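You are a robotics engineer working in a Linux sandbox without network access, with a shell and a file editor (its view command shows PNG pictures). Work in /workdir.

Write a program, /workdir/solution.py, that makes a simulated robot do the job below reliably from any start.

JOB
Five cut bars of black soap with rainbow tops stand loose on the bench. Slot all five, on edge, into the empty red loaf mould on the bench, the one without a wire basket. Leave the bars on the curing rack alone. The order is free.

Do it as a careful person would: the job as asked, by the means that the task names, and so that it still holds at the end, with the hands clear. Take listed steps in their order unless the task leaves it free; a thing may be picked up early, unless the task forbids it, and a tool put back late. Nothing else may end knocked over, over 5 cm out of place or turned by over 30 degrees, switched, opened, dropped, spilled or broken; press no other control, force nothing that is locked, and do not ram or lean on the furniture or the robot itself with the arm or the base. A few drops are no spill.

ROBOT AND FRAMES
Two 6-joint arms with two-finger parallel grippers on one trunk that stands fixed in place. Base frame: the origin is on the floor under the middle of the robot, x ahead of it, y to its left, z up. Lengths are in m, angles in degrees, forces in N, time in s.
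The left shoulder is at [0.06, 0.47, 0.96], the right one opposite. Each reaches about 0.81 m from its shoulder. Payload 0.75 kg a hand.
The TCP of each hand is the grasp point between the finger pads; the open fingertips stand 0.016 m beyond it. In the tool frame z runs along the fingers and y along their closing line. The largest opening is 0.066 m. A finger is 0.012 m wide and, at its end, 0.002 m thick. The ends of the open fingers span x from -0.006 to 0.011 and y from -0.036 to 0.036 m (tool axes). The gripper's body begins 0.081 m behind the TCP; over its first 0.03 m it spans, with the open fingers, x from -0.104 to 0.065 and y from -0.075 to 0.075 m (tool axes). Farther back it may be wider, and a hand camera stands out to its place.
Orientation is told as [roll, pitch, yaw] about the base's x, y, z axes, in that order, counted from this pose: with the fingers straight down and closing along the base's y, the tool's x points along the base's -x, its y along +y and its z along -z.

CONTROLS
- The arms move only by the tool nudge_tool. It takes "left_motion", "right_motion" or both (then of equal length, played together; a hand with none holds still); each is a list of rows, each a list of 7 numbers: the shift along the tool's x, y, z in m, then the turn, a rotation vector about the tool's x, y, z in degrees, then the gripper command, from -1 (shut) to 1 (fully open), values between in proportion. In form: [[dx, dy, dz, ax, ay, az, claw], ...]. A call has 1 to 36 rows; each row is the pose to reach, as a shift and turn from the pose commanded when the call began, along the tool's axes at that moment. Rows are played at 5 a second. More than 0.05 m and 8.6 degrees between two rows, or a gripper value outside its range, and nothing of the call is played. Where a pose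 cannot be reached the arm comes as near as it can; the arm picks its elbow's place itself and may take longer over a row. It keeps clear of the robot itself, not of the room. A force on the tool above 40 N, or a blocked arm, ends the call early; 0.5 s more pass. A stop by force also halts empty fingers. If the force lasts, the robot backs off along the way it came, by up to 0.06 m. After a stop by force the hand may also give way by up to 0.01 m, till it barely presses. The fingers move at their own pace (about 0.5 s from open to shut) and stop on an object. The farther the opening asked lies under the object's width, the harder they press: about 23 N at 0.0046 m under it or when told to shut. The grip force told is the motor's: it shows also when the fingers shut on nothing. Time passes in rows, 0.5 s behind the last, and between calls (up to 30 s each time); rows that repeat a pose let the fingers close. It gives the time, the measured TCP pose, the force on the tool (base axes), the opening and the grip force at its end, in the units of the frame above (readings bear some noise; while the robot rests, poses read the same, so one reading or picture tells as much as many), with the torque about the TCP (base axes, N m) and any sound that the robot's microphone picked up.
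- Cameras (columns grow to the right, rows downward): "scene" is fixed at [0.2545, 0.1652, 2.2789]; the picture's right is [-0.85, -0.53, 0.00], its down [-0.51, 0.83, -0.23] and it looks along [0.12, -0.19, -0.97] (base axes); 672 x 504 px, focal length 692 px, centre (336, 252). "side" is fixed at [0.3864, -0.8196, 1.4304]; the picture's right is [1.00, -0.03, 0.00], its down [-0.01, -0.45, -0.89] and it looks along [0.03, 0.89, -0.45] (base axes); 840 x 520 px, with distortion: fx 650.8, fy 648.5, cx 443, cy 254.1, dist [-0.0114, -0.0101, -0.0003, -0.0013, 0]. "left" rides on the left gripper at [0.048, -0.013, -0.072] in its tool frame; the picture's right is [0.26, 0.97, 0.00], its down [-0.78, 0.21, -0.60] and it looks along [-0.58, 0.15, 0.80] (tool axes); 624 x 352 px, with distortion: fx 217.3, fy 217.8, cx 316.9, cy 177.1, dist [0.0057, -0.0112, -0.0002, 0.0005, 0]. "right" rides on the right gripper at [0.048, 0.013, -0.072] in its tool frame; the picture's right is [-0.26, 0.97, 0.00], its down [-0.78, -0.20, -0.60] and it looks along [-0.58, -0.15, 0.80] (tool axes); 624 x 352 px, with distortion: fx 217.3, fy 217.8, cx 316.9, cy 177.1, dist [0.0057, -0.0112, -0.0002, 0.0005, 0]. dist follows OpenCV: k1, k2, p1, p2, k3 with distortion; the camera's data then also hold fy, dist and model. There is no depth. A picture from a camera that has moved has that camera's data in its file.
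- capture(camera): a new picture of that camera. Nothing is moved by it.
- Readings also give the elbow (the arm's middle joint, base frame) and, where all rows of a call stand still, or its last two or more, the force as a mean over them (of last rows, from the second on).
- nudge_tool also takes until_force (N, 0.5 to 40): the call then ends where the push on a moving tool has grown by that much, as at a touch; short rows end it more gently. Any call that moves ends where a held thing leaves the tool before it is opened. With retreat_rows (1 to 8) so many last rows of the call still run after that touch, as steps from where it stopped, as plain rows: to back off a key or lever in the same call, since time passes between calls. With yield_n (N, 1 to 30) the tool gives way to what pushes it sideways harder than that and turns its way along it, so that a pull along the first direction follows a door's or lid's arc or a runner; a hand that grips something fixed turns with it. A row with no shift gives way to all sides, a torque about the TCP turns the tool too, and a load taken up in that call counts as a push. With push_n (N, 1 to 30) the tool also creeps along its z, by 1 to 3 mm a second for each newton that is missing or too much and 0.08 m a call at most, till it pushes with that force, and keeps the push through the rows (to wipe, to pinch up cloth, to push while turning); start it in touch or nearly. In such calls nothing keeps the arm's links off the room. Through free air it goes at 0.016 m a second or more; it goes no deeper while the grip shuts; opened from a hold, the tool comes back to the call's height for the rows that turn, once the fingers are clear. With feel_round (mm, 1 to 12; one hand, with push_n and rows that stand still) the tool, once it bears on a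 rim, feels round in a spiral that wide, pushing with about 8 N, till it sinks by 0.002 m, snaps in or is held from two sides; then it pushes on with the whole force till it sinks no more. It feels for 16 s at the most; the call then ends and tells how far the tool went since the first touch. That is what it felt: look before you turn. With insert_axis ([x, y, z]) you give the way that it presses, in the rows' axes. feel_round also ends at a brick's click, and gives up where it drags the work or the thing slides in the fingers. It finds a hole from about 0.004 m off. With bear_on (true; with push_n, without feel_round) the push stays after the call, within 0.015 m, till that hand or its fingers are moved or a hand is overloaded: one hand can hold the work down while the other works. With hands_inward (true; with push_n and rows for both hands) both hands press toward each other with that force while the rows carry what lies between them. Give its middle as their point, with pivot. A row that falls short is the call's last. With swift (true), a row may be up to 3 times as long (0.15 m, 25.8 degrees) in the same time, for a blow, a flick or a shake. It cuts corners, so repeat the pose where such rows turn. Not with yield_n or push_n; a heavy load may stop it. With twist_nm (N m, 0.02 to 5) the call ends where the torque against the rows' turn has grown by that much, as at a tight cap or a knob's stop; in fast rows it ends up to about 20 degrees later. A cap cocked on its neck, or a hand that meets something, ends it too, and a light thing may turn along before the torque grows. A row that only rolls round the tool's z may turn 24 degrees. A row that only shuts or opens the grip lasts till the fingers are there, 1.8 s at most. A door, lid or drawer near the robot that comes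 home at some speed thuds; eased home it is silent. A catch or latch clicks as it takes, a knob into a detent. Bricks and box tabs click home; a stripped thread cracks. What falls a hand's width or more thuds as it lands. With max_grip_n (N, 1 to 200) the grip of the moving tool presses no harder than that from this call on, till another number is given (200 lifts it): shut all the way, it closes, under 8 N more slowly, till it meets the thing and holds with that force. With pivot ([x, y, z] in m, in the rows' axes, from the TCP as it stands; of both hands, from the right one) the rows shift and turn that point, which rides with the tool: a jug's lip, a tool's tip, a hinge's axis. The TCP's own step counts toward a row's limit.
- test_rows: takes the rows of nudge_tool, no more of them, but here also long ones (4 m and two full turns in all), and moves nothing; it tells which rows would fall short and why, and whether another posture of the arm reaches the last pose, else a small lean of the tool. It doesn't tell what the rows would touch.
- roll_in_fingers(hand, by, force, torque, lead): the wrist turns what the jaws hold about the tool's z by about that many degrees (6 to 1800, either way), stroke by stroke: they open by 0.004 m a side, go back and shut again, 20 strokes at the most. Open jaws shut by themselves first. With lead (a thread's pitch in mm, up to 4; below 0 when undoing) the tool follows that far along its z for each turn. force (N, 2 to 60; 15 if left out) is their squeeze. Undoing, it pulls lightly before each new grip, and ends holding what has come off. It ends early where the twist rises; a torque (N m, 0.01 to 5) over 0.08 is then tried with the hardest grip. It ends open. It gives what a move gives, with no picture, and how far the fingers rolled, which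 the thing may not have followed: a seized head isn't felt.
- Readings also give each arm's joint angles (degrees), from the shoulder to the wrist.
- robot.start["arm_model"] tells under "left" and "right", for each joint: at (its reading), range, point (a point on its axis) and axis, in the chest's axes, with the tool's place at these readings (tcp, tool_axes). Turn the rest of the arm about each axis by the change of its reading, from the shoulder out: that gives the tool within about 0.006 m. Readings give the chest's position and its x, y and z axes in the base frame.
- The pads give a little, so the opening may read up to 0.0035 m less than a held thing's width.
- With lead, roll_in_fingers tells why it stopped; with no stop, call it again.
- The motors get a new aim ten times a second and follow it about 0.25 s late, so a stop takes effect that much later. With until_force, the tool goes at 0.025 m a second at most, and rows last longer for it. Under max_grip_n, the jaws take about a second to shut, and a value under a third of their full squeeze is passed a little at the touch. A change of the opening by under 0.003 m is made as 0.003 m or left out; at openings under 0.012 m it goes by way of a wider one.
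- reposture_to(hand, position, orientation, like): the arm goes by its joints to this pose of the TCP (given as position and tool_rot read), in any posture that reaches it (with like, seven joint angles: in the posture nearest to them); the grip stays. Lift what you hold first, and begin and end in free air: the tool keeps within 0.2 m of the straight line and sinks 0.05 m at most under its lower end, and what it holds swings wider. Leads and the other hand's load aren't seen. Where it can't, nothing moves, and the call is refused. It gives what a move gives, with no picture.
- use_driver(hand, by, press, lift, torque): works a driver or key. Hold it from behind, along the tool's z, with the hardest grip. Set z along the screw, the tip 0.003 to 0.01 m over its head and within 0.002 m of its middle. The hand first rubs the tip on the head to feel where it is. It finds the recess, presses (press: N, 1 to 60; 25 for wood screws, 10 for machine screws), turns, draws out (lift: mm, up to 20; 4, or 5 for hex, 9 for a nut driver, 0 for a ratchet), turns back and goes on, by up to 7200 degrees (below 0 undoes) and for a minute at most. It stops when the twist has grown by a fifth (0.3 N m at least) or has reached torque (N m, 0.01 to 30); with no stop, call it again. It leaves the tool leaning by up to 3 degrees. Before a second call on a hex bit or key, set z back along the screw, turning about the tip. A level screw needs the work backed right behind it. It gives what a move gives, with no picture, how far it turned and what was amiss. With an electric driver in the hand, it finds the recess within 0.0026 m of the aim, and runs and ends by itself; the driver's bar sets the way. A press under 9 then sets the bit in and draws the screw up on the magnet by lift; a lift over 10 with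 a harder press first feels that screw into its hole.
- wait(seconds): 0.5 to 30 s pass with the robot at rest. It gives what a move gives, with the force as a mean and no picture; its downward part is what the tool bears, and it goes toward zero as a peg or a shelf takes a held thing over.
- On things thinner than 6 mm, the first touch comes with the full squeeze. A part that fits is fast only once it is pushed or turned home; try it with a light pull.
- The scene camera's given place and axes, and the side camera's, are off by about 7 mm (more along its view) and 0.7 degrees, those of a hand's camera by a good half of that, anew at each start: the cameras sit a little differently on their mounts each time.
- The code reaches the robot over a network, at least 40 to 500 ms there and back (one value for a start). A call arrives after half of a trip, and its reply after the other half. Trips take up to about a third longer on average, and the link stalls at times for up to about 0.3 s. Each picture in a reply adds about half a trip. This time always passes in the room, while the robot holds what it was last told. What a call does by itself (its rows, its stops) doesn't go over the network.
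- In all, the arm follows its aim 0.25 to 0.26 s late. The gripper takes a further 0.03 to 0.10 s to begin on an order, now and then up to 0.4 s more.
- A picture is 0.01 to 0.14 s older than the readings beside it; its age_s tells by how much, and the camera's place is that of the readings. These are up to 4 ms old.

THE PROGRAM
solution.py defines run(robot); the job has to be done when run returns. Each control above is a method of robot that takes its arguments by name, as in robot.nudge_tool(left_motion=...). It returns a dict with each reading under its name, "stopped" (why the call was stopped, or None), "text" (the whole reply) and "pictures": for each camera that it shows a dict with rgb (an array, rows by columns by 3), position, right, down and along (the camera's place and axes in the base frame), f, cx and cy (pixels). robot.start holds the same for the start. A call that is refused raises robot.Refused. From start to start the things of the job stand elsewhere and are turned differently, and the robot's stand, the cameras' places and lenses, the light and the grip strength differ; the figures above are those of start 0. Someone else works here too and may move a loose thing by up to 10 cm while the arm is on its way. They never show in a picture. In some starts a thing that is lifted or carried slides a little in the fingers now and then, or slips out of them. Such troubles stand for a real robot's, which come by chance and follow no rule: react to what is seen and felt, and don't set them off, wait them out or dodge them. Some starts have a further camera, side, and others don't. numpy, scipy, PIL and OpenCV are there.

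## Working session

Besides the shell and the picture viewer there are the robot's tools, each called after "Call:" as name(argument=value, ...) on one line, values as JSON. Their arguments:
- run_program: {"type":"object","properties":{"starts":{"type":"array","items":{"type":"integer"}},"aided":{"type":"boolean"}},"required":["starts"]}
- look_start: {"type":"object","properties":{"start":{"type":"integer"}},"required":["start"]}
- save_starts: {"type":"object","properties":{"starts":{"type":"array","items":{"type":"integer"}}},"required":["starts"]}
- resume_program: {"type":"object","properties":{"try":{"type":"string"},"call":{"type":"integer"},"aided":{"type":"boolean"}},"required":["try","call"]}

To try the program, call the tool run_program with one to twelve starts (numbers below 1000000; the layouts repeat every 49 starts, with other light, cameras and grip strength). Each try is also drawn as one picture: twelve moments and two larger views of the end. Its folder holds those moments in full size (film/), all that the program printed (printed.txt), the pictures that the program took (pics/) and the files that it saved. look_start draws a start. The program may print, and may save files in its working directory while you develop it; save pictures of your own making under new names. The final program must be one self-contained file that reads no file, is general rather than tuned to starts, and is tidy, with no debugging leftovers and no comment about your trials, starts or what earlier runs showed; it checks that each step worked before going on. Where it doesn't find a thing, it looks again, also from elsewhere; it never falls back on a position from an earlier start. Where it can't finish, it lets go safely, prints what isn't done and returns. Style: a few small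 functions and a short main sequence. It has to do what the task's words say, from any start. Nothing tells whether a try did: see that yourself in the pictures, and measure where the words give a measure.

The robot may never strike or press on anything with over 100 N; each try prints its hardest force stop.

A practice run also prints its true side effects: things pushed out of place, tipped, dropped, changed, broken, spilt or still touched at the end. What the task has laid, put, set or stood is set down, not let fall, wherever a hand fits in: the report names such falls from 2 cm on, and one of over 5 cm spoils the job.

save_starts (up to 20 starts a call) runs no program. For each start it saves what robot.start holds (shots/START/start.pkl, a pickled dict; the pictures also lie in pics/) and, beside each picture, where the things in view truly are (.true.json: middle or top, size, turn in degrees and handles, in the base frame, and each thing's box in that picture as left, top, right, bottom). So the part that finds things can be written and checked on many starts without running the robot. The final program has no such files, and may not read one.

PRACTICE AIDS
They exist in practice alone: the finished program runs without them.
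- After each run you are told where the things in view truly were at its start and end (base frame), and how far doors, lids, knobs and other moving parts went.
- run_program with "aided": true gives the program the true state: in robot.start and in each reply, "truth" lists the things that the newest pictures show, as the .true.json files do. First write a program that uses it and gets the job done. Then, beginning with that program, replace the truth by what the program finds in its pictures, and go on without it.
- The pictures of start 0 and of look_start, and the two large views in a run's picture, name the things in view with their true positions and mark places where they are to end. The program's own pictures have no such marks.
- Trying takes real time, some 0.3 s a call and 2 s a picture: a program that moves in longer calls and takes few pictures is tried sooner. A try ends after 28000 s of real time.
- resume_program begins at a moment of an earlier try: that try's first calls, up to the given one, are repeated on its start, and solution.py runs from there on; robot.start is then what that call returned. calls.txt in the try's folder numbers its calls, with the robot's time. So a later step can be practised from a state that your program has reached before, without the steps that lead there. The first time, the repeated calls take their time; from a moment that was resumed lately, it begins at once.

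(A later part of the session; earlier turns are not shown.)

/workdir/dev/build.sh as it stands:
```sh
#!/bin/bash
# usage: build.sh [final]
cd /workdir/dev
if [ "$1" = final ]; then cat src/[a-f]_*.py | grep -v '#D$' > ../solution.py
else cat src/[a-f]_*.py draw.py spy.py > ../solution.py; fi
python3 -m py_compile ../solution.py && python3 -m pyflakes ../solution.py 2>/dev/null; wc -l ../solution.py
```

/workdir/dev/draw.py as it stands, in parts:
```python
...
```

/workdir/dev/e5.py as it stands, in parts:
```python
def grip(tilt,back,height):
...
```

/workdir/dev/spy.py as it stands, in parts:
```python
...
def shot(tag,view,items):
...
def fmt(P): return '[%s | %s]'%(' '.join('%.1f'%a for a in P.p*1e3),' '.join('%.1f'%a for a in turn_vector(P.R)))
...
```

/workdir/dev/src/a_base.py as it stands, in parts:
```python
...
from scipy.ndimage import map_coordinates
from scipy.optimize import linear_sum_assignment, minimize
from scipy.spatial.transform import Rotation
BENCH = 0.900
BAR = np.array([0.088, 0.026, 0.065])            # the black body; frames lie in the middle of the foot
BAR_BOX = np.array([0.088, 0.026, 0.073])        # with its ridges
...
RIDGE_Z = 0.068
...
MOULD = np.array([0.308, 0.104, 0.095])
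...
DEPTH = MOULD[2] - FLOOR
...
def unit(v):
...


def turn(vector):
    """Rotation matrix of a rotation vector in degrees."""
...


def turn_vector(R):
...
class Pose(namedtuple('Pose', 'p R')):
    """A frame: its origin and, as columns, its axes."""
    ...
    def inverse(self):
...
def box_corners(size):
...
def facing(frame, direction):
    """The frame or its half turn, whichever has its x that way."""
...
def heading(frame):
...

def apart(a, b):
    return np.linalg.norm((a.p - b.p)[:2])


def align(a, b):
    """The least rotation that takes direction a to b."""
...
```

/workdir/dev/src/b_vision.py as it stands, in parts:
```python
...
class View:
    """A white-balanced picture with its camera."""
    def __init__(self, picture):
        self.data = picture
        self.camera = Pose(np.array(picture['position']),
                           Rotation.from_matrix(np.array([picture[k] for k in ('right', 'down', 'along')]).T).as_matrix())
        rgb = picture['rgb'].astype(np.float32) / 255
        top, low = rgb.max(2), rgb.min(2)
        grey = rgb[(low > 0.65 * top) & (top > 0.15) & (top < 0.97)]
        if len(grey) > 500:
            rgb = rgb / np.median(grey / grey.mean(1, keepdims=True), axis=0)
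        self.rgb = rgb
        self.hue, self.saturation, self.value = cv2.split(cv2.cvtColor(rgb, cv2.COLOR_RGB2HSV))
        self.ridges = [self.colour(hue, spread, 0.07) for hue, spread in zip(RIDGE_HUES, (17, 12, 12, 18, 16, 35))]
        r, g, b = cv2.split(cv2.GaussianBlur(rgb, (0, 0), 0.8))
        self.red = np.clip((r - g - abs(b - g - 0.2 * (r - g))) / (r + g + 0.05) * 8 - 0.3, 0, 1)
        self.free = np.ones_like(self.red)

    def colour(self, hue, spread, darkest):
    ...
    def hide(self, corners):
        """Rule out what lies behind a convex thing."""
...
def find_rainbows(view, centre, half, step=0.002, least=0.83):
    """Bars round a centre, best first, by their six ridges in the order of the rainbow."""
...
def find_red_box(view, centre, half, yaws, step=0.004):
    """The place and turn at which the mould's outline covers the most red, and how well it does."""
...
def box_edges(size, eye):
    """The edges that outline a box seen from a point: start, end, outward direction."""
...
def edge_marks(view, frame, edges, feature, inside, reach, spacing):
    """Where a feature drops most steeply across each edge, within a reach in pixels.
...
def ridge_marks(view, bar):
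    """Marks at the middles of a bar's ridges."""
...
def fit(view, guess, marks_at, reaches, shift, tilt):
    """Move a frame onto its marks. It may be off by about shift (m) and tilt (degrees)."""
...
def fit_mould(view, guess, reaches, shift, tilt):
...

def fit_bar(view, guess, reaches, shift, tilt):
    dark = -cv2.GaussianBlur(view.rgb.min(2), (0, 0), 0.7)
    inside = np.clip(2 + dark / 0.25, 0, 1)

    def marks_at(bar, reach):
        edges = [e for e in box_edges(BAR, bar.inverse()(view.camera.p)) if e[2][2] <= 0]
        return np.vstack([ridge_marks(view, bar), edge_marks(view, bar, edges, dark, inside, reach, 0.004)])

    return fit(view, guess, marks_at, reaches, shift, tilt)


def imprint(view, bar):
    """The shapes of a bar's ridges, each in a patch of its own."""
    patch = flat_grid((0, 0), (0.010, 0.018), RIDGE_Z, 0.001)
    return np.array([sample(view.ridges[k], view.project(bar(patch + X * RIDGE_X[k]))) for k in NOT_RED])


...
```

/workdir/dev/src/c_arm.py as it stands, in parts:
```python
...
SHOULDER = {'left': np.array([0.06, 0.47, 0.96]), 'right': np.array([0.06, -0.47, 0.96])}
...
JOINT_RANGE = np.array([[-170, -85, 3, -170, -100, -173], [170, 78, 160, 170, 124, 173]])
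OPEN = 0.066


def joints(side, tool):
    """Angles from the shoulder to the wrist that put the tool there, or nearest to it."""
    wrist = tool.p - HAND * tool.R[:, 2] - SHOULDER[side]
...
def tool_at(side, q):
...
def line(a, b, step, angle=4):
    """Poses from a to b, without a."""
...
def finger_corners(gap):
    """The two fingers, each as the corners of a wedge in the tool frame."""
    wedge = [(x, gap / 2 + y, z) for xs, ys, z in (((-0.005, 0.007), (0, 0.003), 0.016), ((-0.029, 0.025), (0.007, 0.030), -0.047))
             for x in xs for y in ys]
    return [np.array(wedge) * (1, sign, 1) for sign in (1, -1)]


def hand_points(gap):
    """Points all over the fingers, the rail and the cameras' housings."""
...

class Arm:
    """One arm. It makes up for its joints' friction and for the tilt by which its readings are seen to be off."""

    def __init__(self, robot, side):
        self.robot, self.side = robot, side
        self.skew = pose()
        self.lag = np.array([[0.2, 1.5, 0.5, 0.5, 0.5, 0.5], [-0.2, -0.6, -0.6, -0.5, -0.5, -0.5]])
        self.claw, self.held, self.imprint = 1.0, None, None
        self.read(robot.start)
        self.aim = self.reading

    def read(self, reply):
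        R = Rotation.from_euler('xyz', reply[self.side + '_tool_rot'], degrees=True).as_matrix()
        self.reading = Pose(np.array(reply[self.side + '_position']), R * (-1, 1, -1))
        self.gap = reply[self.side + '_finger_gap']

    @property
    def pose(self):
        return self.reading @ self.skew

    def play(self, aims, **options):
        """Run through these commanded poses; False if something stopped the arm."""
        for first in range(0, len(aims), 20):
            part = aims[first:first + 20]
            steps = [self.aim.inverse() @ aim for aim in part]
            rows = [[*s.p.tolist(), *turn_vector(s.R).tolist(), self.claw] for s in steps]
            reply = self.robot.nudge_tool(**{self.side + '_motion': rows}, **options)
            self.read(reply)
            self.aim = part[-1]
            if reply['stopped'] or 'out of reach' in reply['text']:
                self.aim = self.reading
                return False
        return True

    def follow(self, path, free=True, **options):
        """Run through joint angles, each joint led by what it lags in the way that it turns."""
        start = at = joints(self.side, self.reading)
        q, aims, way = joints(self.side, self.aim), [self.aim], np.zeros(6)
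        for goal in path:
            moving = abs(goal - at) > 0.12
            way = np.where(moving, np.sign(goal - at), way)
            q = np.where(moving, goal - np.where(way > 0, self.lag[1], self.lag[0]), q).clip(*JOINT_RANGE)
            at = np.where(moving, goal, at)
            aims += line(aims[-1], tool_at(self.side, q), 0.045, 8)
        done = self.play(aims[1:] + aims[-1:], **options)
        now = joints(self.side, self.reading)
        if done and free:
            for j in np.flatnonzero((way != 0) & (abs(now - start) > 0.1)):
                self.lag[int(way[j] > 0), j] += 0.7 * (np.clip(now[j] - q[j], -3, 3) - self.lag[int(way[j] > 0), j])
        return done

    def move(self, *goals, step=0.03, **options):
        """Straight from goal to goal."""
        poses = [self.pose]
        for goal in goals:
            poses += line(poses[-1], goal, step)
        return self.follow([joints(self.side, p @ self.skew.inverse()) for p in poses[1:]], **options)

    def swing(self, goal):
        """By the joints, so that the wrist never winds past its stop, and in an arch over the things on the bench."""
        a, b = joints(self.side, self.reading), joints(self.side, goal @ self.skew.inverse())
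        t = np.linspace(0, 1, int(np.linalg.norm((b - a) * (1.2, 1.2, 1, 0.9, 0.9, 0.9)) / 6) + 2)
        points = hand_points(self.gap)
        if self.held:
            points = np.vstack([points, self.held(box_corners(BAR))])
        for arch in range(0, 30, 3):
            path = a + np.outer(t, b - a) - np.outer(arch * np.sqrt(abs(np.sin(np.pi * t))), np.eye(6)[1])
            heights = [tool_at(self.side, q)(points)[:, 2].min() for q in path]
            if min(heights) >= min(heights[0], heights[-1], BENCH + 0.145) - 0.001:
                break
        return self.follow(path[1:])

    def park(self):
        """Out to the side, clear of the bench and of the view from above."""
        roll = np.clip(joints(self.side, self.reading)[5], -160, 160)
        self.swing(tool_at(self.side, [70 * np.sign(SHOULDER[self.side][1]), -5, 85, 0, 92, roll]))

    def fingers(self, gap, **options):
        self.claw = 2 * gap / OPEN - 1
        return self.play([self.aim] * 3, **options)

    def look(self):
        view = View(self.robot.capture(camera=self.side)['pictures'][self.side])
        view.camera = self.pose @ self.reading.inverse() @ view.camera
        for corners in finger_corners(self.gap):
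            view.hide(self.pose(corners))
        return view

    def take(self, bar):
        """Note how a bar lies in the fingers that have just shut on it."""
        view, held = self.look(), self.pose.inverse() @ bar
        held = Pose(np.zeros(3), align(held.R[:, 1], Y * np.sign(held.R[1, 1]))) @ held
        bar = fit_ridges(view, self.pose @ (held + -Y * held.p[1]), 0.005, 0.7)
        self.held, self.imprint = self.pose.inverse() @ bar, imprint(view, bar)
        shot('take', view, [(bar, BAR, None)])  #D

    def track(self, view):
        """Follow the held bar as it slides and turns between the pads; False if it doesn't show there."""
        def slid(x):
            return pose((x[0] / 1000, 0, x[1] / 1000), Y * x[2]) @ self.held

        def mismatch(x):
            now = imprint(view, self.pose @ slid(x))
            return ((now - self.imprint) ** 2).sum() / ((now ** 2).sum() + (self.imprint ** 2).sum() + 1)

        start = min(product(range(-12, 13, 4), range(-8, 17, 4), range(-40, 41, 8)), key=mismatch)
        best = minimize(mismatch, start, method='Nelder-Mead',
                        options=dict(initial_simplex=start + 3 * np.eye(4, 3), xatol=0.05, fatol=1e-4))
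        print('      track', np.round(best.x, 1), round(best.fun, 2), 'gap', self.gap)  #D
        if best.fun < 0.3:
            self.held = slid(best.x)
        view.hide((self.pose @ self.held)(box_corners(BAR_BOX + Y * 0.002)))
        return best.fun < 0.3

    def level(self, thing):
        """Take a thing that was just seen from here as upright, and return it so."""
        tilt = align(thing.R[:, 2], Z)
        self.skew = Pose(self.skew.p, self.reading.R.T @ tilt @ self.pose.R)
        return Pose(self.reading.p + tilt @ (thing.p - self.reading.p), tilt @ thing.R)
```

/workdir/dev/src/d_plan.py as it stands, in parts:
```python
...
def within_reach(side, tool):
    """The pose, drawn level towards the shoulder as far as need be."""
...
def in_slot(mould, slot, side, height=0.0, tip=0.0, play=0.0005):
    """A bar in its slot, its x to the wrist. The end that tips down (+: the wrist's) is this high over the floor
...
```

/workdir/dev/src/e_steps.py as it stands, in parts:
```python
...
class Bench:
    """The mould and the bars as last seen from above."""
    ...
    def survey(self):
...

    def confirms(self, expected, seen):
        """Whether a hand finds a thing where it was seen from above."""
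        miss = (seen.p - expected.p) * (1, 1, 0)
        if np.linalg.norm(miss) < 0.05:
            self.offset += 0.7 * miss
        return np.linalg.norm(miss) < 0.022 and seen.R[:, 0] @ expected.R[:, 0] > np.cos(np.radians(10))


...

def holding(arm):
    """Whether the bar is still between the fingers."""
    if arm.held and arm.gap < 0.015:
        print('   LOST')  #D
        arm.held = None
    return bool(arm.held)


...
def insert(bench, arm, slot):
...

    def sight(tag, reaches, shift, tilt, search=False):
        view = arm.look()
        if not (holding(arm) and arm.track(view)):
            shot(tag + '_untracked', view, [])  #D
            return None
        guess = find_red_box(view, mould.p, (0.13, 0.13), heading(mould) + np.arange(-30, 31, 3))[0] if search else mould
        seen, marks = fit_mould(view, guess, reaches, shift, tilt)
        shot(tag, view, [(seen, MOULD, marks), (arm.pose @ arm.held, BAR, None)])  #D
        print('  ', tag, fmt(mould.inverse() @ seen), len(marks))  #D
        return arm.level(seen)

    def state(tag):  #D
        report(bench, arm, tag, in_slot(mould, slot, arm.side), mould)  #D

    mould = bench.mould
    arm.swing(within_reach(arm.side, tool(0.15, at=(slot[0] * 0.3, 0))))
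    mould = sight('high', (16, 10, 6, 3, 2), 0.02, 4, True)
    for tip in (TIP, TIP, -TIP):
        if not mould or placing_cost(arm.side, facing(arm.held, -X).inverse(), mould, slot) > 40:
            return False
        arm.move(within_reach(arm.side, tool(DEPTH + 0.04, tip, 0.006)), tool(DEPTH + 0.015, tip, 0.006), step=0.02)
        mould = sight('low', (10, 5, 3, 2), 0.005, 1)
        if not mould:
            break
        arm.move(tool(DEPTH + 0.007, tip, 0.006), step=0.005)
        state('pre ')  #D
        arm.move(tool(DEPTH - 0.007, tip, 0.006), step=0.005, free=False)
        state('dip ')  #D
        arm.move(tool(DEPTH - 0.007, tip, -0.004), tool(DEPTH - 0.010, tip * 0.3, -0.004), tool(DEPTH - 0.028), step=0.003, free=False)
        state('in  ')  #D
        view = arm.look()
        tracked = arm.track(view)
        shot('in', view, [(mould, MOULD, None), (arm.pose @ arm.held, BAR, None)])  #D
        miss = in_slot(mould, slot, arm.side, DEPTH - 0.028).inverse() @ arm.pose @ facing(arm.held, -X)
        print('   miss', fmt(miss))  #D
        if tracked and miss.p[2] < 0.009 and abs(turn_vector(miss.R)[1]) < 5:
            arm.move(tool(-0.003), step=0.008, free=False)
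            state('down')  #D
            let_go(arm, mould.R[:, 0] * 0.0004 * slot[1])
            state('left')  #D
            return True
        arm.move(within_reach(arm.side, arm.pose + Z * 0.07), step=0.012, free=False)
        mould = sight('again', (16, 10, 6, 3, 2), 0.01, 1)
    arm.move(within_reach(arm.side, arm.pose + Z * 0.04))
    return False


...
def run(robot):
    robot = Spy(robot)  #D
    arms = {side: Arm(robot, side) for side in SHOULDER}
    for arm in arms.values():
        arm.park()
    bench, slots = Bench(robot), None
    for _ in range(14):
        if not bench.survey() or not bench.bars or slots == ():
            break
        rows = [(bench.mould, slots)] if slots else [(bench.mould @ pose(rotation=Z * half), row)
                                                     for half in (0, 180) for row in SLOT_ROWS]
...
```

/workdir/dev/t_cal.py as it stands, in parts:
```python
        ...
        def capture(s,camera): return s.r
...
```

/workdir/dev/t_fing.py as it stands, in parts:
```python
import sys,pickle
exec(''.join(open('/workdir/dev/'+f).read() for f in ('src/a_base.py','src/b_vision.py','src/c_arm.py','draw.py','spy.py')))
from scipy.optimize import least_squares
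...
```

View /tmp/z.png

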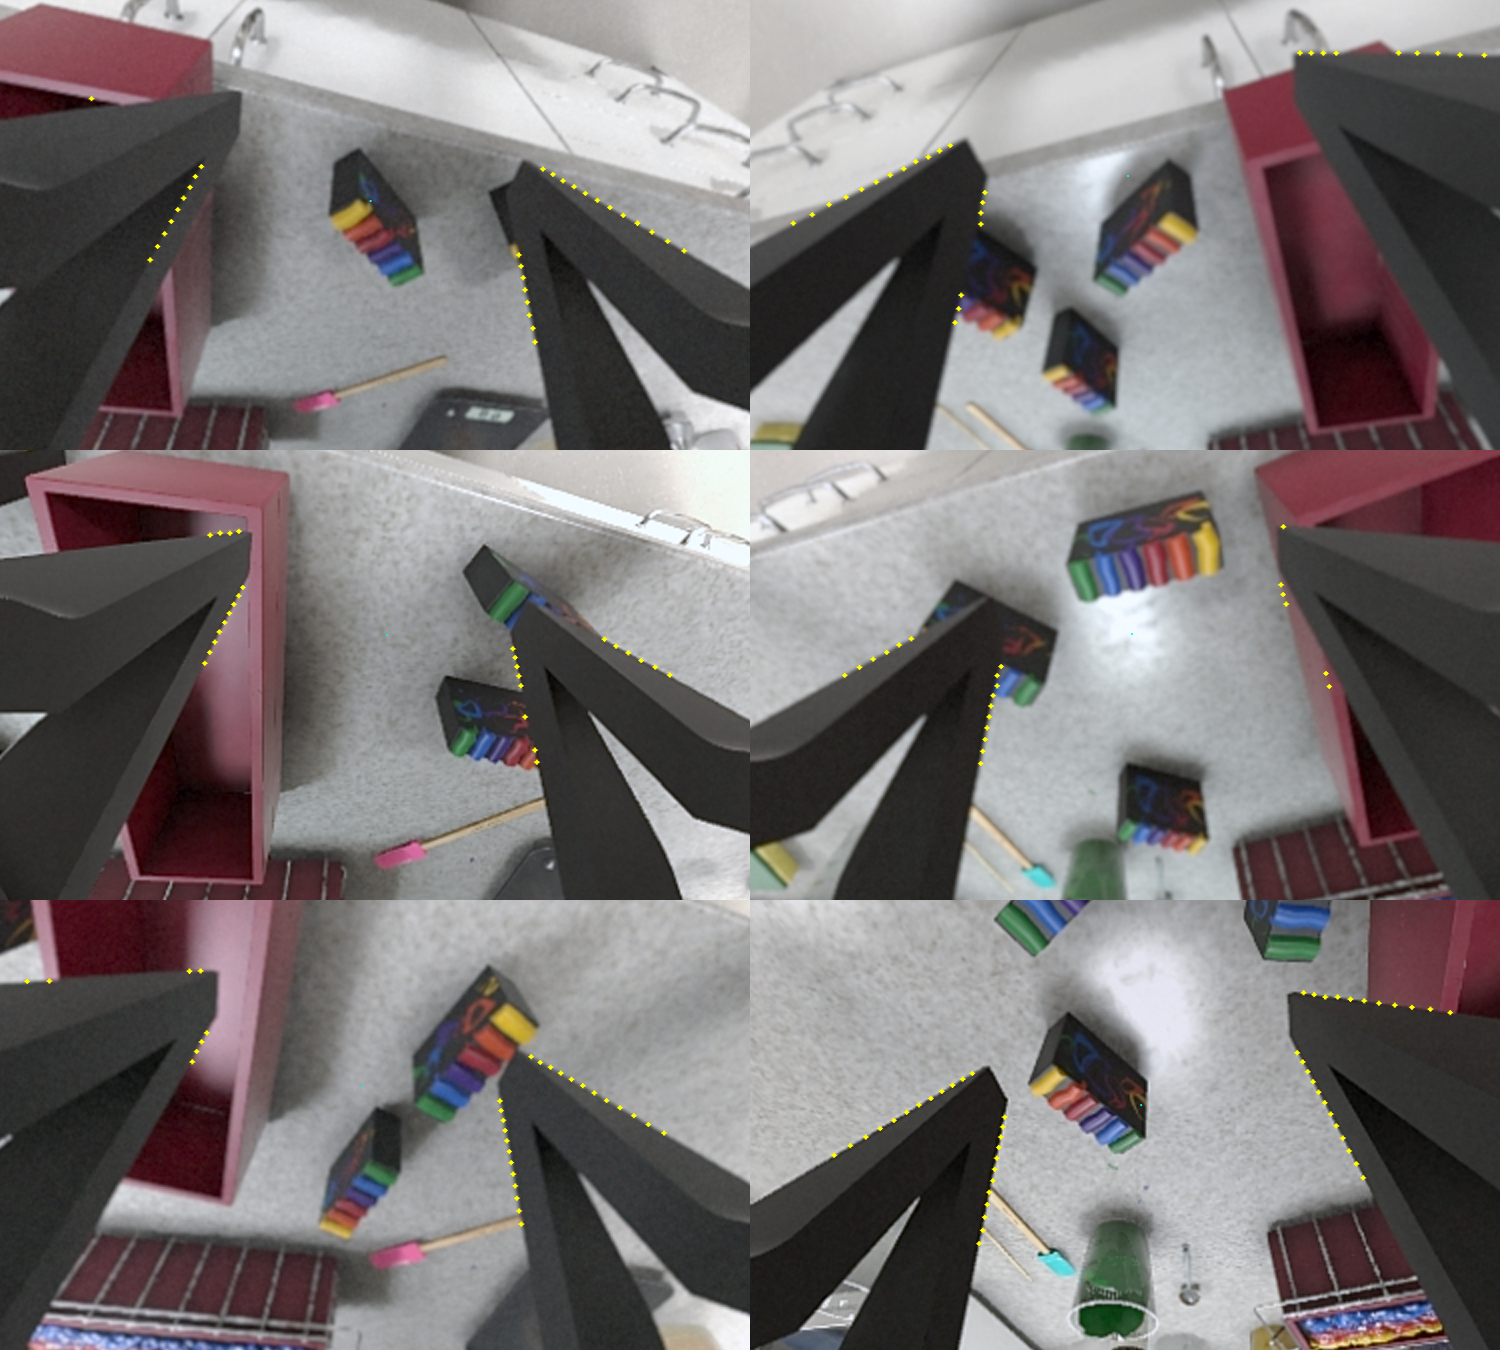

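```bash
cd /workdir/dev; cp -r src src_v1; python3 - <<'EOF'
p='src/a_base.py'; s=open(p).read()
s=s.replace("import linear_sum_assignment, minimize","import least_squares, linear_sum_assignment, minimize")
s=s.replace('''def apart(a, b):''','''def upright(frame, height):
    """The frame stood straight, about the point at that height."""
    return pose(frame(Z * height) - Z * height, Z * heading(frame))


def apart(a, b):''')
open(p,'w').write(s)

p='src/b_vision.py'; s=open(p).read()
a=s.index("def fit_bar("); b=s.index("def imprint(")
s=s[:a]+'''def fit_bar(view, guess, reaches, shift, tilt):
    inside = np.clip(2 + view.dark / 0.25, 0, 1)

    def marks_at(bar, reach):
        edges = [(a, b, out) for a, b, out in box_edges(BAR, bar.inverse()(view.camera.p)) if out[2] <= 0 or out[0]]
        return np.vstack([ridge_marks(view, bar), edge_marks(view, bar, edges, view.dark, inside, reach, 0.004)])

    return fit(view, guess, marks_at, reaches, shift, tilt)


'''+s[b:]
s=s.replace("        self.free = np.ones_like(self.red)\n","        self.dark = -cv2.GaussianBlur(rgb.min(2), (0, 0), 0.7)\n        self.free = np.ones_like(self.red)\n")
open(p,'w').write(s)

p='src/c_arm.py'; s=open(p).read()
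s=s.replace("(((-0.005, 0.007), (0, 0.003), 0.016)","(((-0.002, 0.011), (0, 0.003), 0.016)")
s=s.replace("OPEN = 0.066\n","""OPEN = 0.066
# The two edges of an open finger that its camera sees against the background: start, end, outward direction.
FINGER_EDGES = np.array([[(0.0100, 0.0336, 0.012), (0.0166, 0.0475, -0.02), (1, 1, 0)],
                         [(-0.0006, 0.0324, 0.012), (-0.0116, 0.0353, -0.02), (-1, -1, 0)]])
""")
a=s.index("class Arm:")
s=s[:a]+'''class Arm:
    """One arm. It makes up for its joints' friction and for what their readings are off by."""

    def __init__(self, robot, side):
        self.robot, self.side = robot, side
        self.error, self.mount = np.zeros(6), pose()
        self.lag = np.array([[0.2, 1.5, 0.5, 0.5, 0.5, 0.5], [-0.2, -0.6, -0.6, -0.5, -0.5, -0.5]])
        self.claw, self.held, self.imprint = 1.0, None, None
        self.read(robot.start)
        self.aim = self.reading

    def read(self, reply):
        R = Rotation.from_euler('xyz', reply[self.side + '_tool_rot'], degrees=True).as_matrix()
        self.reading = Pose(np.array(reply[self.side + '_position']), R * (-1, 1, -1))
        self.angles = joints(self.side, self.reading)
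        self.gap = reply[self.side + '_finger_gap']

    @property
    def pose(self):
        return tool_at(self.side, self.angles + self.error)

    def play(self, aims, **options):
        """Run through these commanded poses; False if the arm was stopped or fell short."""
        for first in range(0, len(aims), 20):
            part = aims[first:first + 20]
            steps = [self.aim.inverse() @ aim for aim in part]
            rows = [[*s.p.tolist(), *turn_vector(s.R).tolist(), self.claw] for s in steps]
            reply = self.robot.nudge_tool(**{self.side + '_motion': rows}, **options)
            self.read(reply)
            self.aim = part[-1]
            if reply['stopped'] or 'out of reach' in reply['text']:
                self.aim = self.reading
                return False
        return True

    def follow(self, path, free=True, **options):
        """Run through joint angles, each joint led by what it lags in the way that it turns."""
        start = at = self.angles
        q, aims, way = joints(self.side, self.aim), [self.aim], np.zeros(6)
        for goal in path - self.error:
            moving = abs(goal - at) > 0.12
            way = np.where(moving, np.sign(goal - at), way)
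            q = np.where(moving, goal - np.where(way > 0, self.lag[1], self.lag[0]), q).clip(*JOINT_RANGE)
            at = np.where(moving, goal, at)
            aims += line(aims[-1], tool_at(self.side, q), 0.045, 8)
        done = self.play(aims[1:] + aims[-1:], **options)
        if done and free:
            for j in np.flatnonzero((way != 0) & (abs(self.angles - start) > 0.1)):
                row = int(way[j] > 0)
                self.lag[row, j] += 0.7 * (np.clip(self.angles[j] - q[j], -3, 3) - self.lag[row, j])
        return done

    def move(self, *goals, step=0.03, **options):
        """Straight from goal to goal."""
        poses = [self.pose]
        for goal in goals:
            poses += line(poses[-1], goal, step)
        return self.follow(np.array([joints(self.side, p) for p in poses[1:]]), **options)

    def swing(self, goal):
        """By the joints, so that the wrist never winds past its stop, and in an arch over the things on the bench."""
        a, b = self.angles + self.error, joints(self.side, goal)
        t = np.linspace(0, 1, int(np.linalg.norm((b - a) * (1.2, 1.2, 1, 0.9, 0.9, 0.9)) / 6) + 2)
        points = hand_points(self.gap)
        if self.held:
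            points = np.vstack([points, self.held(box_corners(BAR))])
        for arch in range(0, 30, 3):
            path = a + np.outer(t, b - a) - np.outer(arch * np.sqrt(abs(np.sin(np.pi * t))), np.eye(6)[1])
            heights = [tool_at(self.side, q)(points)[:, 2].min() for q in path]
            if min(heights) >= min(heights[0], heights[-1], BENCH + 0.145) - 0.001:
                break
        return self.follow(path[1:])

    def park(self):
        """Out to the side, clear of the bench and of the view from above."""
        self.swing(tool_at(self.side, [70 * np.sign(SHOULDER[self.side][1]), -5, 85, 0, 92, np.clip(self.angles[5], -160, 160)]))

    def fingers(self, gap, **options):
        self.claw = 2 * gap / OPEN - 1
        return self.play([self.aim] * 3, **options)

    def look(self):
        view = View(self.robot.capture(camera=self.side)['pictures'][self.side])
        view.camera = self.pose @ self.mount @ self.reading.inverse() @ view.camera
        for corners in finger_corners(self.gap):
            view.hide(self.pose(corners))
        return view

    def find_fingers(self, views):
        """Work out how the camera sits from the open fingers' outlines in pictures that it took, the last from here."""
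        view = View(views[-1].data)
        view.camera = self.reading.inverse() @ view.camera
        dark = np.min([v.dark for v in views], axis=0)
        edges = [edge * (1, sign, 1) for edge in FINGER_EDGES for sign in (1, -1)]
        fingers, marks = fit(view, pose(), lambda f, reach: edge_marks(view, f, edges, dark, view.free, reach, 0.003),
                             (14, 8, 4, 2), 0.003, 0.3)
        print('   fingers', self.side, fmt(fingers), len(marks))  #D
        if len(marks) > 25:
            self.mount = fingers.inverse()

    def take(self, bar):
        """Note how a bar lies in the fingers that have just shut on it."""
        view, held = self.look(), self.pose.inverse() @ bar
        held = Pose(np.zeros(3), align(held.R[:, 1], Y * np.sign(held.R[1, 1]))) @ held
        bar, marks = fit_bar(view, self.pose @ (held + -Y * held.p[1]), (8, 5, 3, 2), 0.003, 0.3)
        self.held, self.imprint = self.pose.inverse() @ bar, imprint(view, bar)
        shot('take', view, [(bar, BAR, marks)])  #D

    def track(self, view):
        """Follow the held bar as it slides and turns between the pads; False if it doesn't show there."""
        tool = self.pose

        def slid(x):
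            return pose((x[0] / 1000, 0, x[1] / 1000), Y * x[2]) @ self.held

        def mismatch(x):
            now = imprint(view, tool @ slid(x))
            return ((now - self.imprint) ** 2).sum() / ((now ** 2).sum() + (self.imprint ** 2).sum() + 1)

        start = min(product(range(-12, 13, 4), range(-8, 17, 4), range(-40, 41, 8)), key=mismatch)
        best = minimize(mismatch, start, method='Nelder-Mead',
                        options=dict(initial_simplex=start + 3 * np.eye(4, 3), xatol=0.05, fatol=1e-4))
        print('      track', np.round(best.x, 1), round(best.fun, 2), 'gap', self.gap)  #D
        if best.fun < 0.3:
            self.held = slid(best.x)
        view.hide((tool @ self.held)(box_corners(BAR_BOX + Y * 0.002)))
        return best.fun < 0.3
'''
open(p,'w').write(s)

p='src/e_steps.py'; s=open(p).read()
a=s.index("    def confirms("); b=s.index("def holding(")
s=s[:a].rstrip()+'''


def viewpoint(side, mould, azimuth):
    """Where a hand points at the mould from so many degrees beside its shoulder and has it across its picture."""
    inward = turn(Z * azimuth) @ unit((mould.p - SHOULDER[side]) * (1, 1, 0))
    pointing = unit(0.9 * inward - Z)
    along = mould.R[:, 0] * np.sign(mould.R[:, 0] @ np.cross(Z, inward))
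    across = unit(along - pointing * (along @ pointing))
    tool = Pose(mould(Z * MOULD[2]) - 0.21 * pointing, np.array([np.cross(across, pointing), across, pointing]).T)
    ways = [tool @ pose(rotation=Z * (half - 15 * np.sign(SHOULDER[side][1]))) for half in (0, 180)]
    return within_reach(side, min(ways, key=lambda way: abs(abs(joints(side, way)[5]) - 100)))


def search_mould(view, near, tilt):
    guess = find_red_box(view, near.p, (0.13, 0.13), heading(near) + np.arange(-30, 31, 3))[0]
    return fit_mould(view, guess, (24, 16, 10, 6, 3, 2), 0.02, (tilt, tilt, 4))


def calibrate(bench, arms):
    """Look at the mould from several sides with each hand, and work out what the joints' readings are off by."""
    sightings = []
    for k, arm in enumerate(arms):
        views = []
        for azimuth in (-35, 0, 35):
            arm.swing(viewpoint(arm.side, bench.mould, azimuth))
            views.append(arm.look())
            seen, marks = search_mould(views[-1], bench.mould, 4)
            shot('cal', views[-1], [(seen, MOULD, marks)])  #D
            print('   cal', arm.side, len(marks), fmt(bench.mould.inverse() @ seen), np.round(arm.angles))  #D
            if len(marks) > 90:
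                sightings.append((k, arm.angles, (arm.pose @ arm.mount).inverse() @ seen))
        arm.find_fingers(views)
        arm.park()

    def misses(x):
        rim = bench.mould @ pose((*x[12:14] * 0.015, MOULD[2]), Z * x[14])
        errors = x[:12].reshape(2, 6) * JOINT_DOUBT
        seen = [rim.inverse() @ tool_at(arms[k].side, q + errors[k]) @ arms[k].mount @ mould for k, q, mould in sightings]
        return np.concatenate([x, *(np.r_[s(Z * MOULD[2]) / 0.002, turn_vector(s.R) / 0.4] for s in seen)])

    x = least_squares(misses, np.zeros(15), loss='soft_l1').x
    for arm, error in zip(arms, x[:12].reshape(2, 6)):
        arm.error = error * JOINT_DOUBT
    bench.offset += bench.mould.R[:, :2] @ x[12:14] * 0.015
    print('   errors', [np.round(a.error, 1) for a in arms], 'mould', np.round(bench.mould.p + bench.offset, 3), 'rms', np.round(np.sqrt((misses(x)[15:].reshape(-1, 6) ** 2).mean(1)), 1))  #D


def pick(bench, arm, bar, grip):
    """Look at a bar from close by, grip it from above and lift it."""
    def tool(height=0):
        return facing(bar, grip.way) @ grip.tool + Z * height

    arm.claw = 1.0
    arm.swing(within_reach(arm.side, tool(0.085)))
    view = arm.look()
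    near = [b for b in find_rainbows(view, bar.p, (0.05, 0.05), 0.001) if b.R[:, 0] @ bar.R[:, 0] > 0.97]
    if not near or apart(near[0], bar) > 0.02:
        shot('hover_none', view, [(bar, BAR, None)])  #D
        print('   hover: none', [fmt(bar.inverse() @ b) for b in near])  #D
        return False
    seen, marks = fit_bar(view, near[0], (6, 3, 2), (0.005, 0.005, 0.002), (0, 0, 2))
    shot('hover', view, [(seen, BAR, marks)])  #D
    print('   hover', fmt(bar.inverse() @ seen), len(marks))  #D
    bench.bars = [other for other in bench.bars if other is not bar]
    bar = seen
    arm.fingers(grip.gap)
    arm.move(within_reach(arm.side, tool(0.065)), tool(0.04))
    view = arm.look()
    seen, marks = fit_bar(view, bar, (6, 3, 2), 0.002, (0, 0, 1))
    shot('near', view, [(seen, BAR, marks)])  #D
    print('   near', fmt(bar.inverse() @ seen), len(marks), 'tool', fmt(tool(0.04).inverse() @ arm.pose))  #D
    bar = seen
    arm.move(tool(), step=0.012, free=False)
    print('   down', np.round(facing(bar, grip.way).R.T @ (arm.pose.p - tool().p) * 1e3, 1))  #D
    if arm.pose.p[2] - tool().p[2] < 0.006:
        arm.fingers(0)
        if 0.021 < arm.gap < 0.030:
            arm.take(bar)
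            print('   take', fmt(grip.tool @ facing(arm.held, -X)), 'gap', arm.gap, 'y %.1f' % (arm.held(Z * RIDGE_Z)[1] * 1e3))  #D
        else:
            arm.fingers(grip.gap)
    arm.move(arm.pose + Z * 0.04, within_reach(arm.side, arm.pose + Z * 0.125))
    return bool(arm.held)


'''+s[b:]
s=s.replace('''    def sight(tag, reaches, shift, tilt, search=False):''','''    def sight(tag, search=False):''')
s=s.replace('''        guess = find_red_box(view, mould.p, (0.13, 0.13), heading(mould) + np.arange(-30, 31, 3))[0] if search else mould
        seen, marks = fit_mould(view, guess, reaches, shift, tilt)
''','''        seen, marks = search_mould(view, mould, 0.5) if search else fit_mould(view, mould, (10, 5, 3, 2), 0.005, (0.5, 0.5, 1.5))
''')
s=s.replace("return arm.level(seen)","return upright(seen, MOULD[2])")
s=s.replace("sight('high', (16, 10, 6, 3, 2), 0.02, 4, True)","sight('high', True)").replace("sight('low', (10, 5, 3, 2), 0.005, 1)","sight('low')").replace("sight('again', (16, 10, 6, 3, 2), 0.01, 1)","sight('again', True)")
s=s.replace("arm.move(tool(DEPTH - 0.007, tip, 0.006), step=0.005, free=False)","arm.move(tool(DEPTH - 0.005, tip, 0.006), step=0.005, free=False)")
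s=s.replace("tool(DEPTH - 0.007, tip, -0.004), tool(DEPTH - 0.010, tip * 0.3, -0.004), tool(DEPTH - 0.028)","tool(DEPTH - 0.005, tip, -0.002), tool(DEPTH - 0.007, tip * 0.2, -0.002), tool(DEPTH - 0.022)")
s=s.replace("in_slot(mould, slot, arm.side, DEPTH - 0.028)","in_slot(mould, slot, arm.side, DEPTH - 0.022)")
s=s.replace("    bench, slots = Bench(robot), None\n","    bench, slots = Bench(robot), None\n    bench.survey()\n    calibrate(bench, list(arms.values()))\n")
open(p,'w').write(s)
p='src/c_arm.py'; s=open(p).read()
s=s.replace("OPEN = 0.066\n","JOINT_DOUBT = np.array([1.2, 0.7, 0.7, 2.5, 2.5, 2.5])      # degrees by which the readings may be off\nOPEN = 0.066\n",1)
open(p,'w').write(s)
EOF
./build.sh
```

```text
857 ../solution.py
```

Call:
run_program(starts=[22], aided=true)

```text
start 22: the program ran to its end; ended at 370 s after 153 calls; force stops 0; side effects: none; picture: runs/012_start22/film.png
truly, at the start (base frame, m): bar of rainbow soap middle [0.341, 0.165, 0.936], turned -17.0 degrees; spare mould top [0.329, -0.012, 0.906], turned -180.0 degrees; bar of rainbow soap middle [0.288, -0.218, 0.936], turned -65.0 degrees; bar of rainbow soap middle [0.477, 0.128, 0.936], turned 166.0 degrees; bar of rainbow soap middle [0.315, -0.112, 0.936], turned -19.0 degrees; bar of rainbow soap middle [0.427, -0.262, 0.936], turned 26.0 degrees; empty loaf mould middle [0.329, -0.012, 0.947], turned -180.0 degrees; pink spatula spoon middle [0.562, 0.258, 0.904], turned -47.0 degrees; cup of green batter middle [0.67, -0.325, 0.95], turned -80.0 degrees
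truly, at the end (base frame, m): bar of rainbow soap middle [0.335, -0.012, 0.942], turned 90.0 degrees; bar of rainbow soap middle [0.381, -0.011, 0.942], turned -90.0 degrees; bar of rainbow soap middle [0.286, -0.012, 0.942], turned 90.0 degrees; bar of rainbow soap middle [0.424, -0.011, 0.942], turned -90.0 degrees; bar of rainbow soap middle [0.233, -0.013, 0.942], turned -89.0 degrees; batch card middle [0.305, 0.995, 0.9], turned 0.0 degrees; key of the stick blender middle [0.545, 0.71, 1.208], slid to -0.0 (shut 0.0, open 0.003); stick blender middle [0.57, 0.71, 1.07], turned -90.0 degrees; rubber stamp middle [0.44, 0.995, 0.939], turned -90.0 degrees
truly, parts that move: key of the stick blender slides from 0 (shut) to 3 (open) mm: -0 at the start, -0 to -0 on the way, -0 at the end; dial turns from 0 (shut) to 355 (open) degrees: 0 at the start, 0 to 0 on the way, 0 at the end; kitchen scale tare button slides from 0 (shut) to 2 (open) mm: -0 at the start, -0 to -0 on the way, -0 at the end; microwave door turns from 0 (shut) to 100 (open) degrees: 0 at the start, 0 to 0 on the way, 0 at the end; top left drawer unit drawer slides from 0 (shut) to 475 (open) mm: 0 at the start, 0 to 0 on the way, 0 at the end
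g 5 across 0 z 0 tilt 0 yaw 0 M [0.33, -0.012, 0.947] -180.0
SURVEY call 101 score 0.77 loose 2 in 3 offset [ 6. -3.  0.]
 PLAN left bar [0.481 0.121] grip [-9.0 0.0 60.0 | 0.0 25.0 0.0] gap 0.055 slot (-0.044, 6) direct
   hover [-0.6 -1.1 1.9 | 0.0 0.0 -0.5] 22
   near [-0.5 -0.1 1.0 | 0.0 0.0 0.2] 19 tool [-1.4 6.2 -1.8 | -0.4 0.2 0.3]
   down [0.7 3.4 1. ]
   take [0.1 -0.5 -0.8 | -0.0 -0.4 -0.1] gap 0.0253 y -0.5
      track [-0.3 -0.4  0.6] 0.13 gap 0.0253
   high [0.6 1.9 -0.8 | 0.0 0.0 -0.7] 62
      track [ 0.3 -0.2 -0.2] 0.07 gap 0.0253
   low [0.1 -0.6 0.7 | -0.0 0.0 0.2] 64
     pre  est [-4.0 -11.4 106.7 | -0.4 10.1 1.1] true along -48 across 2 z 105 tilt 12 yaw -1 M [0.33, -0.012, 0.947] -180.0
     dip  est [-3.0 -9.6 91.9 | -0.4 9.8 1.2] true along -48 across 2 z 90 tilt 12 yaw -1 M [0.33, -0.012, 0.947] -180.0
     in   est [1.7 -8.3 69.2 | -0.6 0.2 0.2] true along -47 across 1 z 68 tilt 7 yaw 0 M [0.33, -0.012, 0.947] -180.0
      track [-0.5  1.   1.5] 0.07 gap 0.0253
   miss [0.2 -1.3 1.3 | -0.6 1.7 0.2]
     down est [-0.2 -1.1 1.2 | -0.4 0.5 0.3] true along -48 across 0 z 2 tilt 6 yaw 0 M [0.33, -0.012, 0.947] -180.0
     left true along -44 across 0 z 0 tilt 0 yaw 0 M [0.33, -0.012, 0.947] -180.0
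SURVEY call 128 score 0.73 loose 1 in 4 offset [ 6. -3.  0.]
 PLAN right bar [ 0.431 -0.265] grip [-9.0 0.0 60.0 | 0.0 25.0 0.0] gap 0.055 slot (-0.097, 0) direct
   hover [-2.1 -0.8 2.1 | 0.0 0.0 0.2] 22
   near [0.2 -0.2 0.2 | 0.0 0.0 0.1] 22 tool [-3.4 -0.1 -3.7 | -0.0 -1.0 0.1]
   down [-0.5  0.6 -2. ]
   take [0.2 -0.5 2.6 | 0.0 -0.1 -0.1] gap 0.0253 y -0.6
      track [ 0.3 -1.6  1.8] 0.18 gap 0.0253
   high [0.5 -0.2 1.8 | 0.1 -0.0 -0.3] 70
      track [-0.5  1.2 -1.1] 0.12 gap 0.0253
   low [-0.0 -0.4 -0.2 | 0.0 0.0 -0.1] 38
     pre  est [-7.3 -5.2 106.6 | 0.0 10.2 0.2] true along -102 across 0 z 103 tilt 9 yaw 0 M [0.33, -0.012, 0.947] -180.0
     dip  est [-4.7 -1.3 90.2 | -0.1 9.9 0.6] true along -98 across 2 z 87 tilt 9 yaw 0 M [0.33, -0.012, 0.947] -180.0
     in   est [0.7 4.0 68.6 | 0.8 -0.2 -0.4] true along -93 across 1 z 65 tilt 2 yaw 0 M [0.33, -0.012, 0.947] -180.0
      track [-0.1 -0.5  2.9] 0.13 gap 0.0253
   miss [-2.0 4.0 1.6 | 0.8 2.8 -0.4]
     down est [-1.5 -0.3 3.5 | 0.2 0.7 0.1] true along -97 across 1 z 0 tilt 0 yaw 1 M [0.33, -0.012, 0.947] -180.0
     left true along -97 across 1 z 0 tilt 0 yaw 1 M [0.33, -0.012, 0.947] -180.0
SURVEY call 153 score 0.68 loose 0 in 5 offset [ 6. -3.  0.]
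bars in the mould: 5
```

```bash
cd /workdir/dev; cat >> spy.py <<'EOF'
import builtins
def print(*a,**k):
    with open('dbg.txt','a') as f: builtins.print(*a,file=f)
    if a and str(a[0]).lower().startswith(('bars','not done','done','all five')): builtins.print(*a)
EOF
./build.sh; head -22 ../runs/012*/printed.txt | cut -c1-200; grep -E 'miss|pre ' ../runs/012*/printed.txt | cut -c1-120
```

```text
861 ../solution.py
SURVEY call 5 score 0.83 loose 5 in 0 offset [0. 0. 0.]
   cal left 107 [4.8 16.7 -16.9 | 2.9 -1.6 -2.7] [ -36.   12.   70.  -37.   77. -138.]
   cal left 129 [18.1 20.4 -12.7 | 2.9 -1.7 -1.9] [ -61.   -5.   87.    0.   55. -173.]
   cal left 154 [23.5 19.8 3.4 | 2.4 -2.7 -1.0] [-87.  13.  69.  37.  78. 158.]
   fingers left [0.6 -4.8 -0.5 | -0.2 0.0 0.6] 46
   cal right 164 [-14.9 -15.2 -13.6 | -1.7 3.5 0.3] [  88.    8.   76.  -39.   77. -159.]
   cal right 137 [-12.7 -0.5 0.4 | 1.8 2.6 0.9] [ 61. -10.  92.   0.  55. 171.]
   cal right 138 [-4.1 11.1 18.8 | 3.9 0.9 1.0] [ 32.   8.  75.  38.  78. 133.]
   fingers right [-2.0 1.3 -3.0 | 0.0 0.0 -0.1] 48
   errors [array([ 0.3,  0.2, -0.9, -2.2, -1.6, -1.3]), array([ 1.1,  0.4, -0.1, -4.2, -0.4,  2.1])] mould [ 0.332 -0.018  0.9  ] rms [0.7 0.7 0.8 0.4 0.8 0.4]
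SURVEY call 29 score 0.85 loose 5 in 0 offset [ 6. -3.  0.]
 PLAN right bar [ 0.32  -0.117] grip [-12.5 0.0 60.0 | 7.8 31.9 2.2] gap 0.044 slot (0.097, 6) direct
   hover [-1.6 -1.7 2.5 | 0.0 0.0 -0.6] 22
   near [-0.4 -0.0 0.8 | 0.0 0.0 0.2] 22 tool [-2.1 -0.2 -1.2 | 0.3 -0.7 -0.3]
   down [0.6 0.2 0.6]
   take [-0.4 9.0 1.8 | 8.0 -0.2 0.1] gap 0.0255 y 0.9
      track [-0.1 -0.6 -0.4] 0.21 gap 0.0255
   high [0.6 -0.1 1.5 | 0.0 0.0 -0.3] 61
      track [-0.6  0.4  0.1] 0.14 gap 0.0255
   low [-0.7 -0.6 -0.5 | -0.0 -0.0 -0.1] 57
     pre  est [-7.0 9.8 97.3 | -0.3 9.5 -1.0] true along 91 across -2 z 96 tilt 11 yaw 1 M [0.329, -0.012, 0.947] -180.0
     dip  est [-4.3 9.0 89.0 | -0.1 9.8 -1.1] true along 91 across 1 z 88 tilt 11 yaw 1 M [0.329, -0.012, 0.947] -180.0
     pre  est [-7.0 9.8 97.3 | -0.3 9.5 -1.0] true along 91 across -2 z 96 tilt 11 yaw 1 M [0.329, -0.012, 0.947] -180.0
   miss [-1.6 4.2 3.7 | 0.4 2.1 -0.5]
     pre  est [-6.1 9.6 100.6 | -0.1 9.5 -0.8] true along 44 across 0 z 99 tilt 11 yaw 1 M [0.33, -0.012, 0.947] -180.0
   miss [-1.0 -0.7 -1.1 | -0.1 0.6 0.1]
     pre  est [-6.5 -7.1 102.6 | -0.1 9.8 0.2] true along -5 across 1 z 102 tilt 10 yaw 0 M [0.33, -0.012, 0.947] -180.0
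   miss [-2.9 -0.3 -0.4 | 0.2 3.1 0.1]
     pre  est [-4.0 -11.4 106.7 | -0.4 10.1 1.1] true along -48 across 2 z 105 tilt 12 yaw -1 M [0.33, -0.012, 0.947] -1
   miss [0.2 -1.3 1.3 | -0.6 1.7 0.2]
     pre  est [-7.3 -5.2 106.6 | 0.0 10.2 0.2] true along -102 across 0 z 103 tilt 9 yaw 0 M [0.33, -0.012, 0.947] -180.
   miss [-2.0 4.0 1.6 | 0.8 2.8 -0.4]
```

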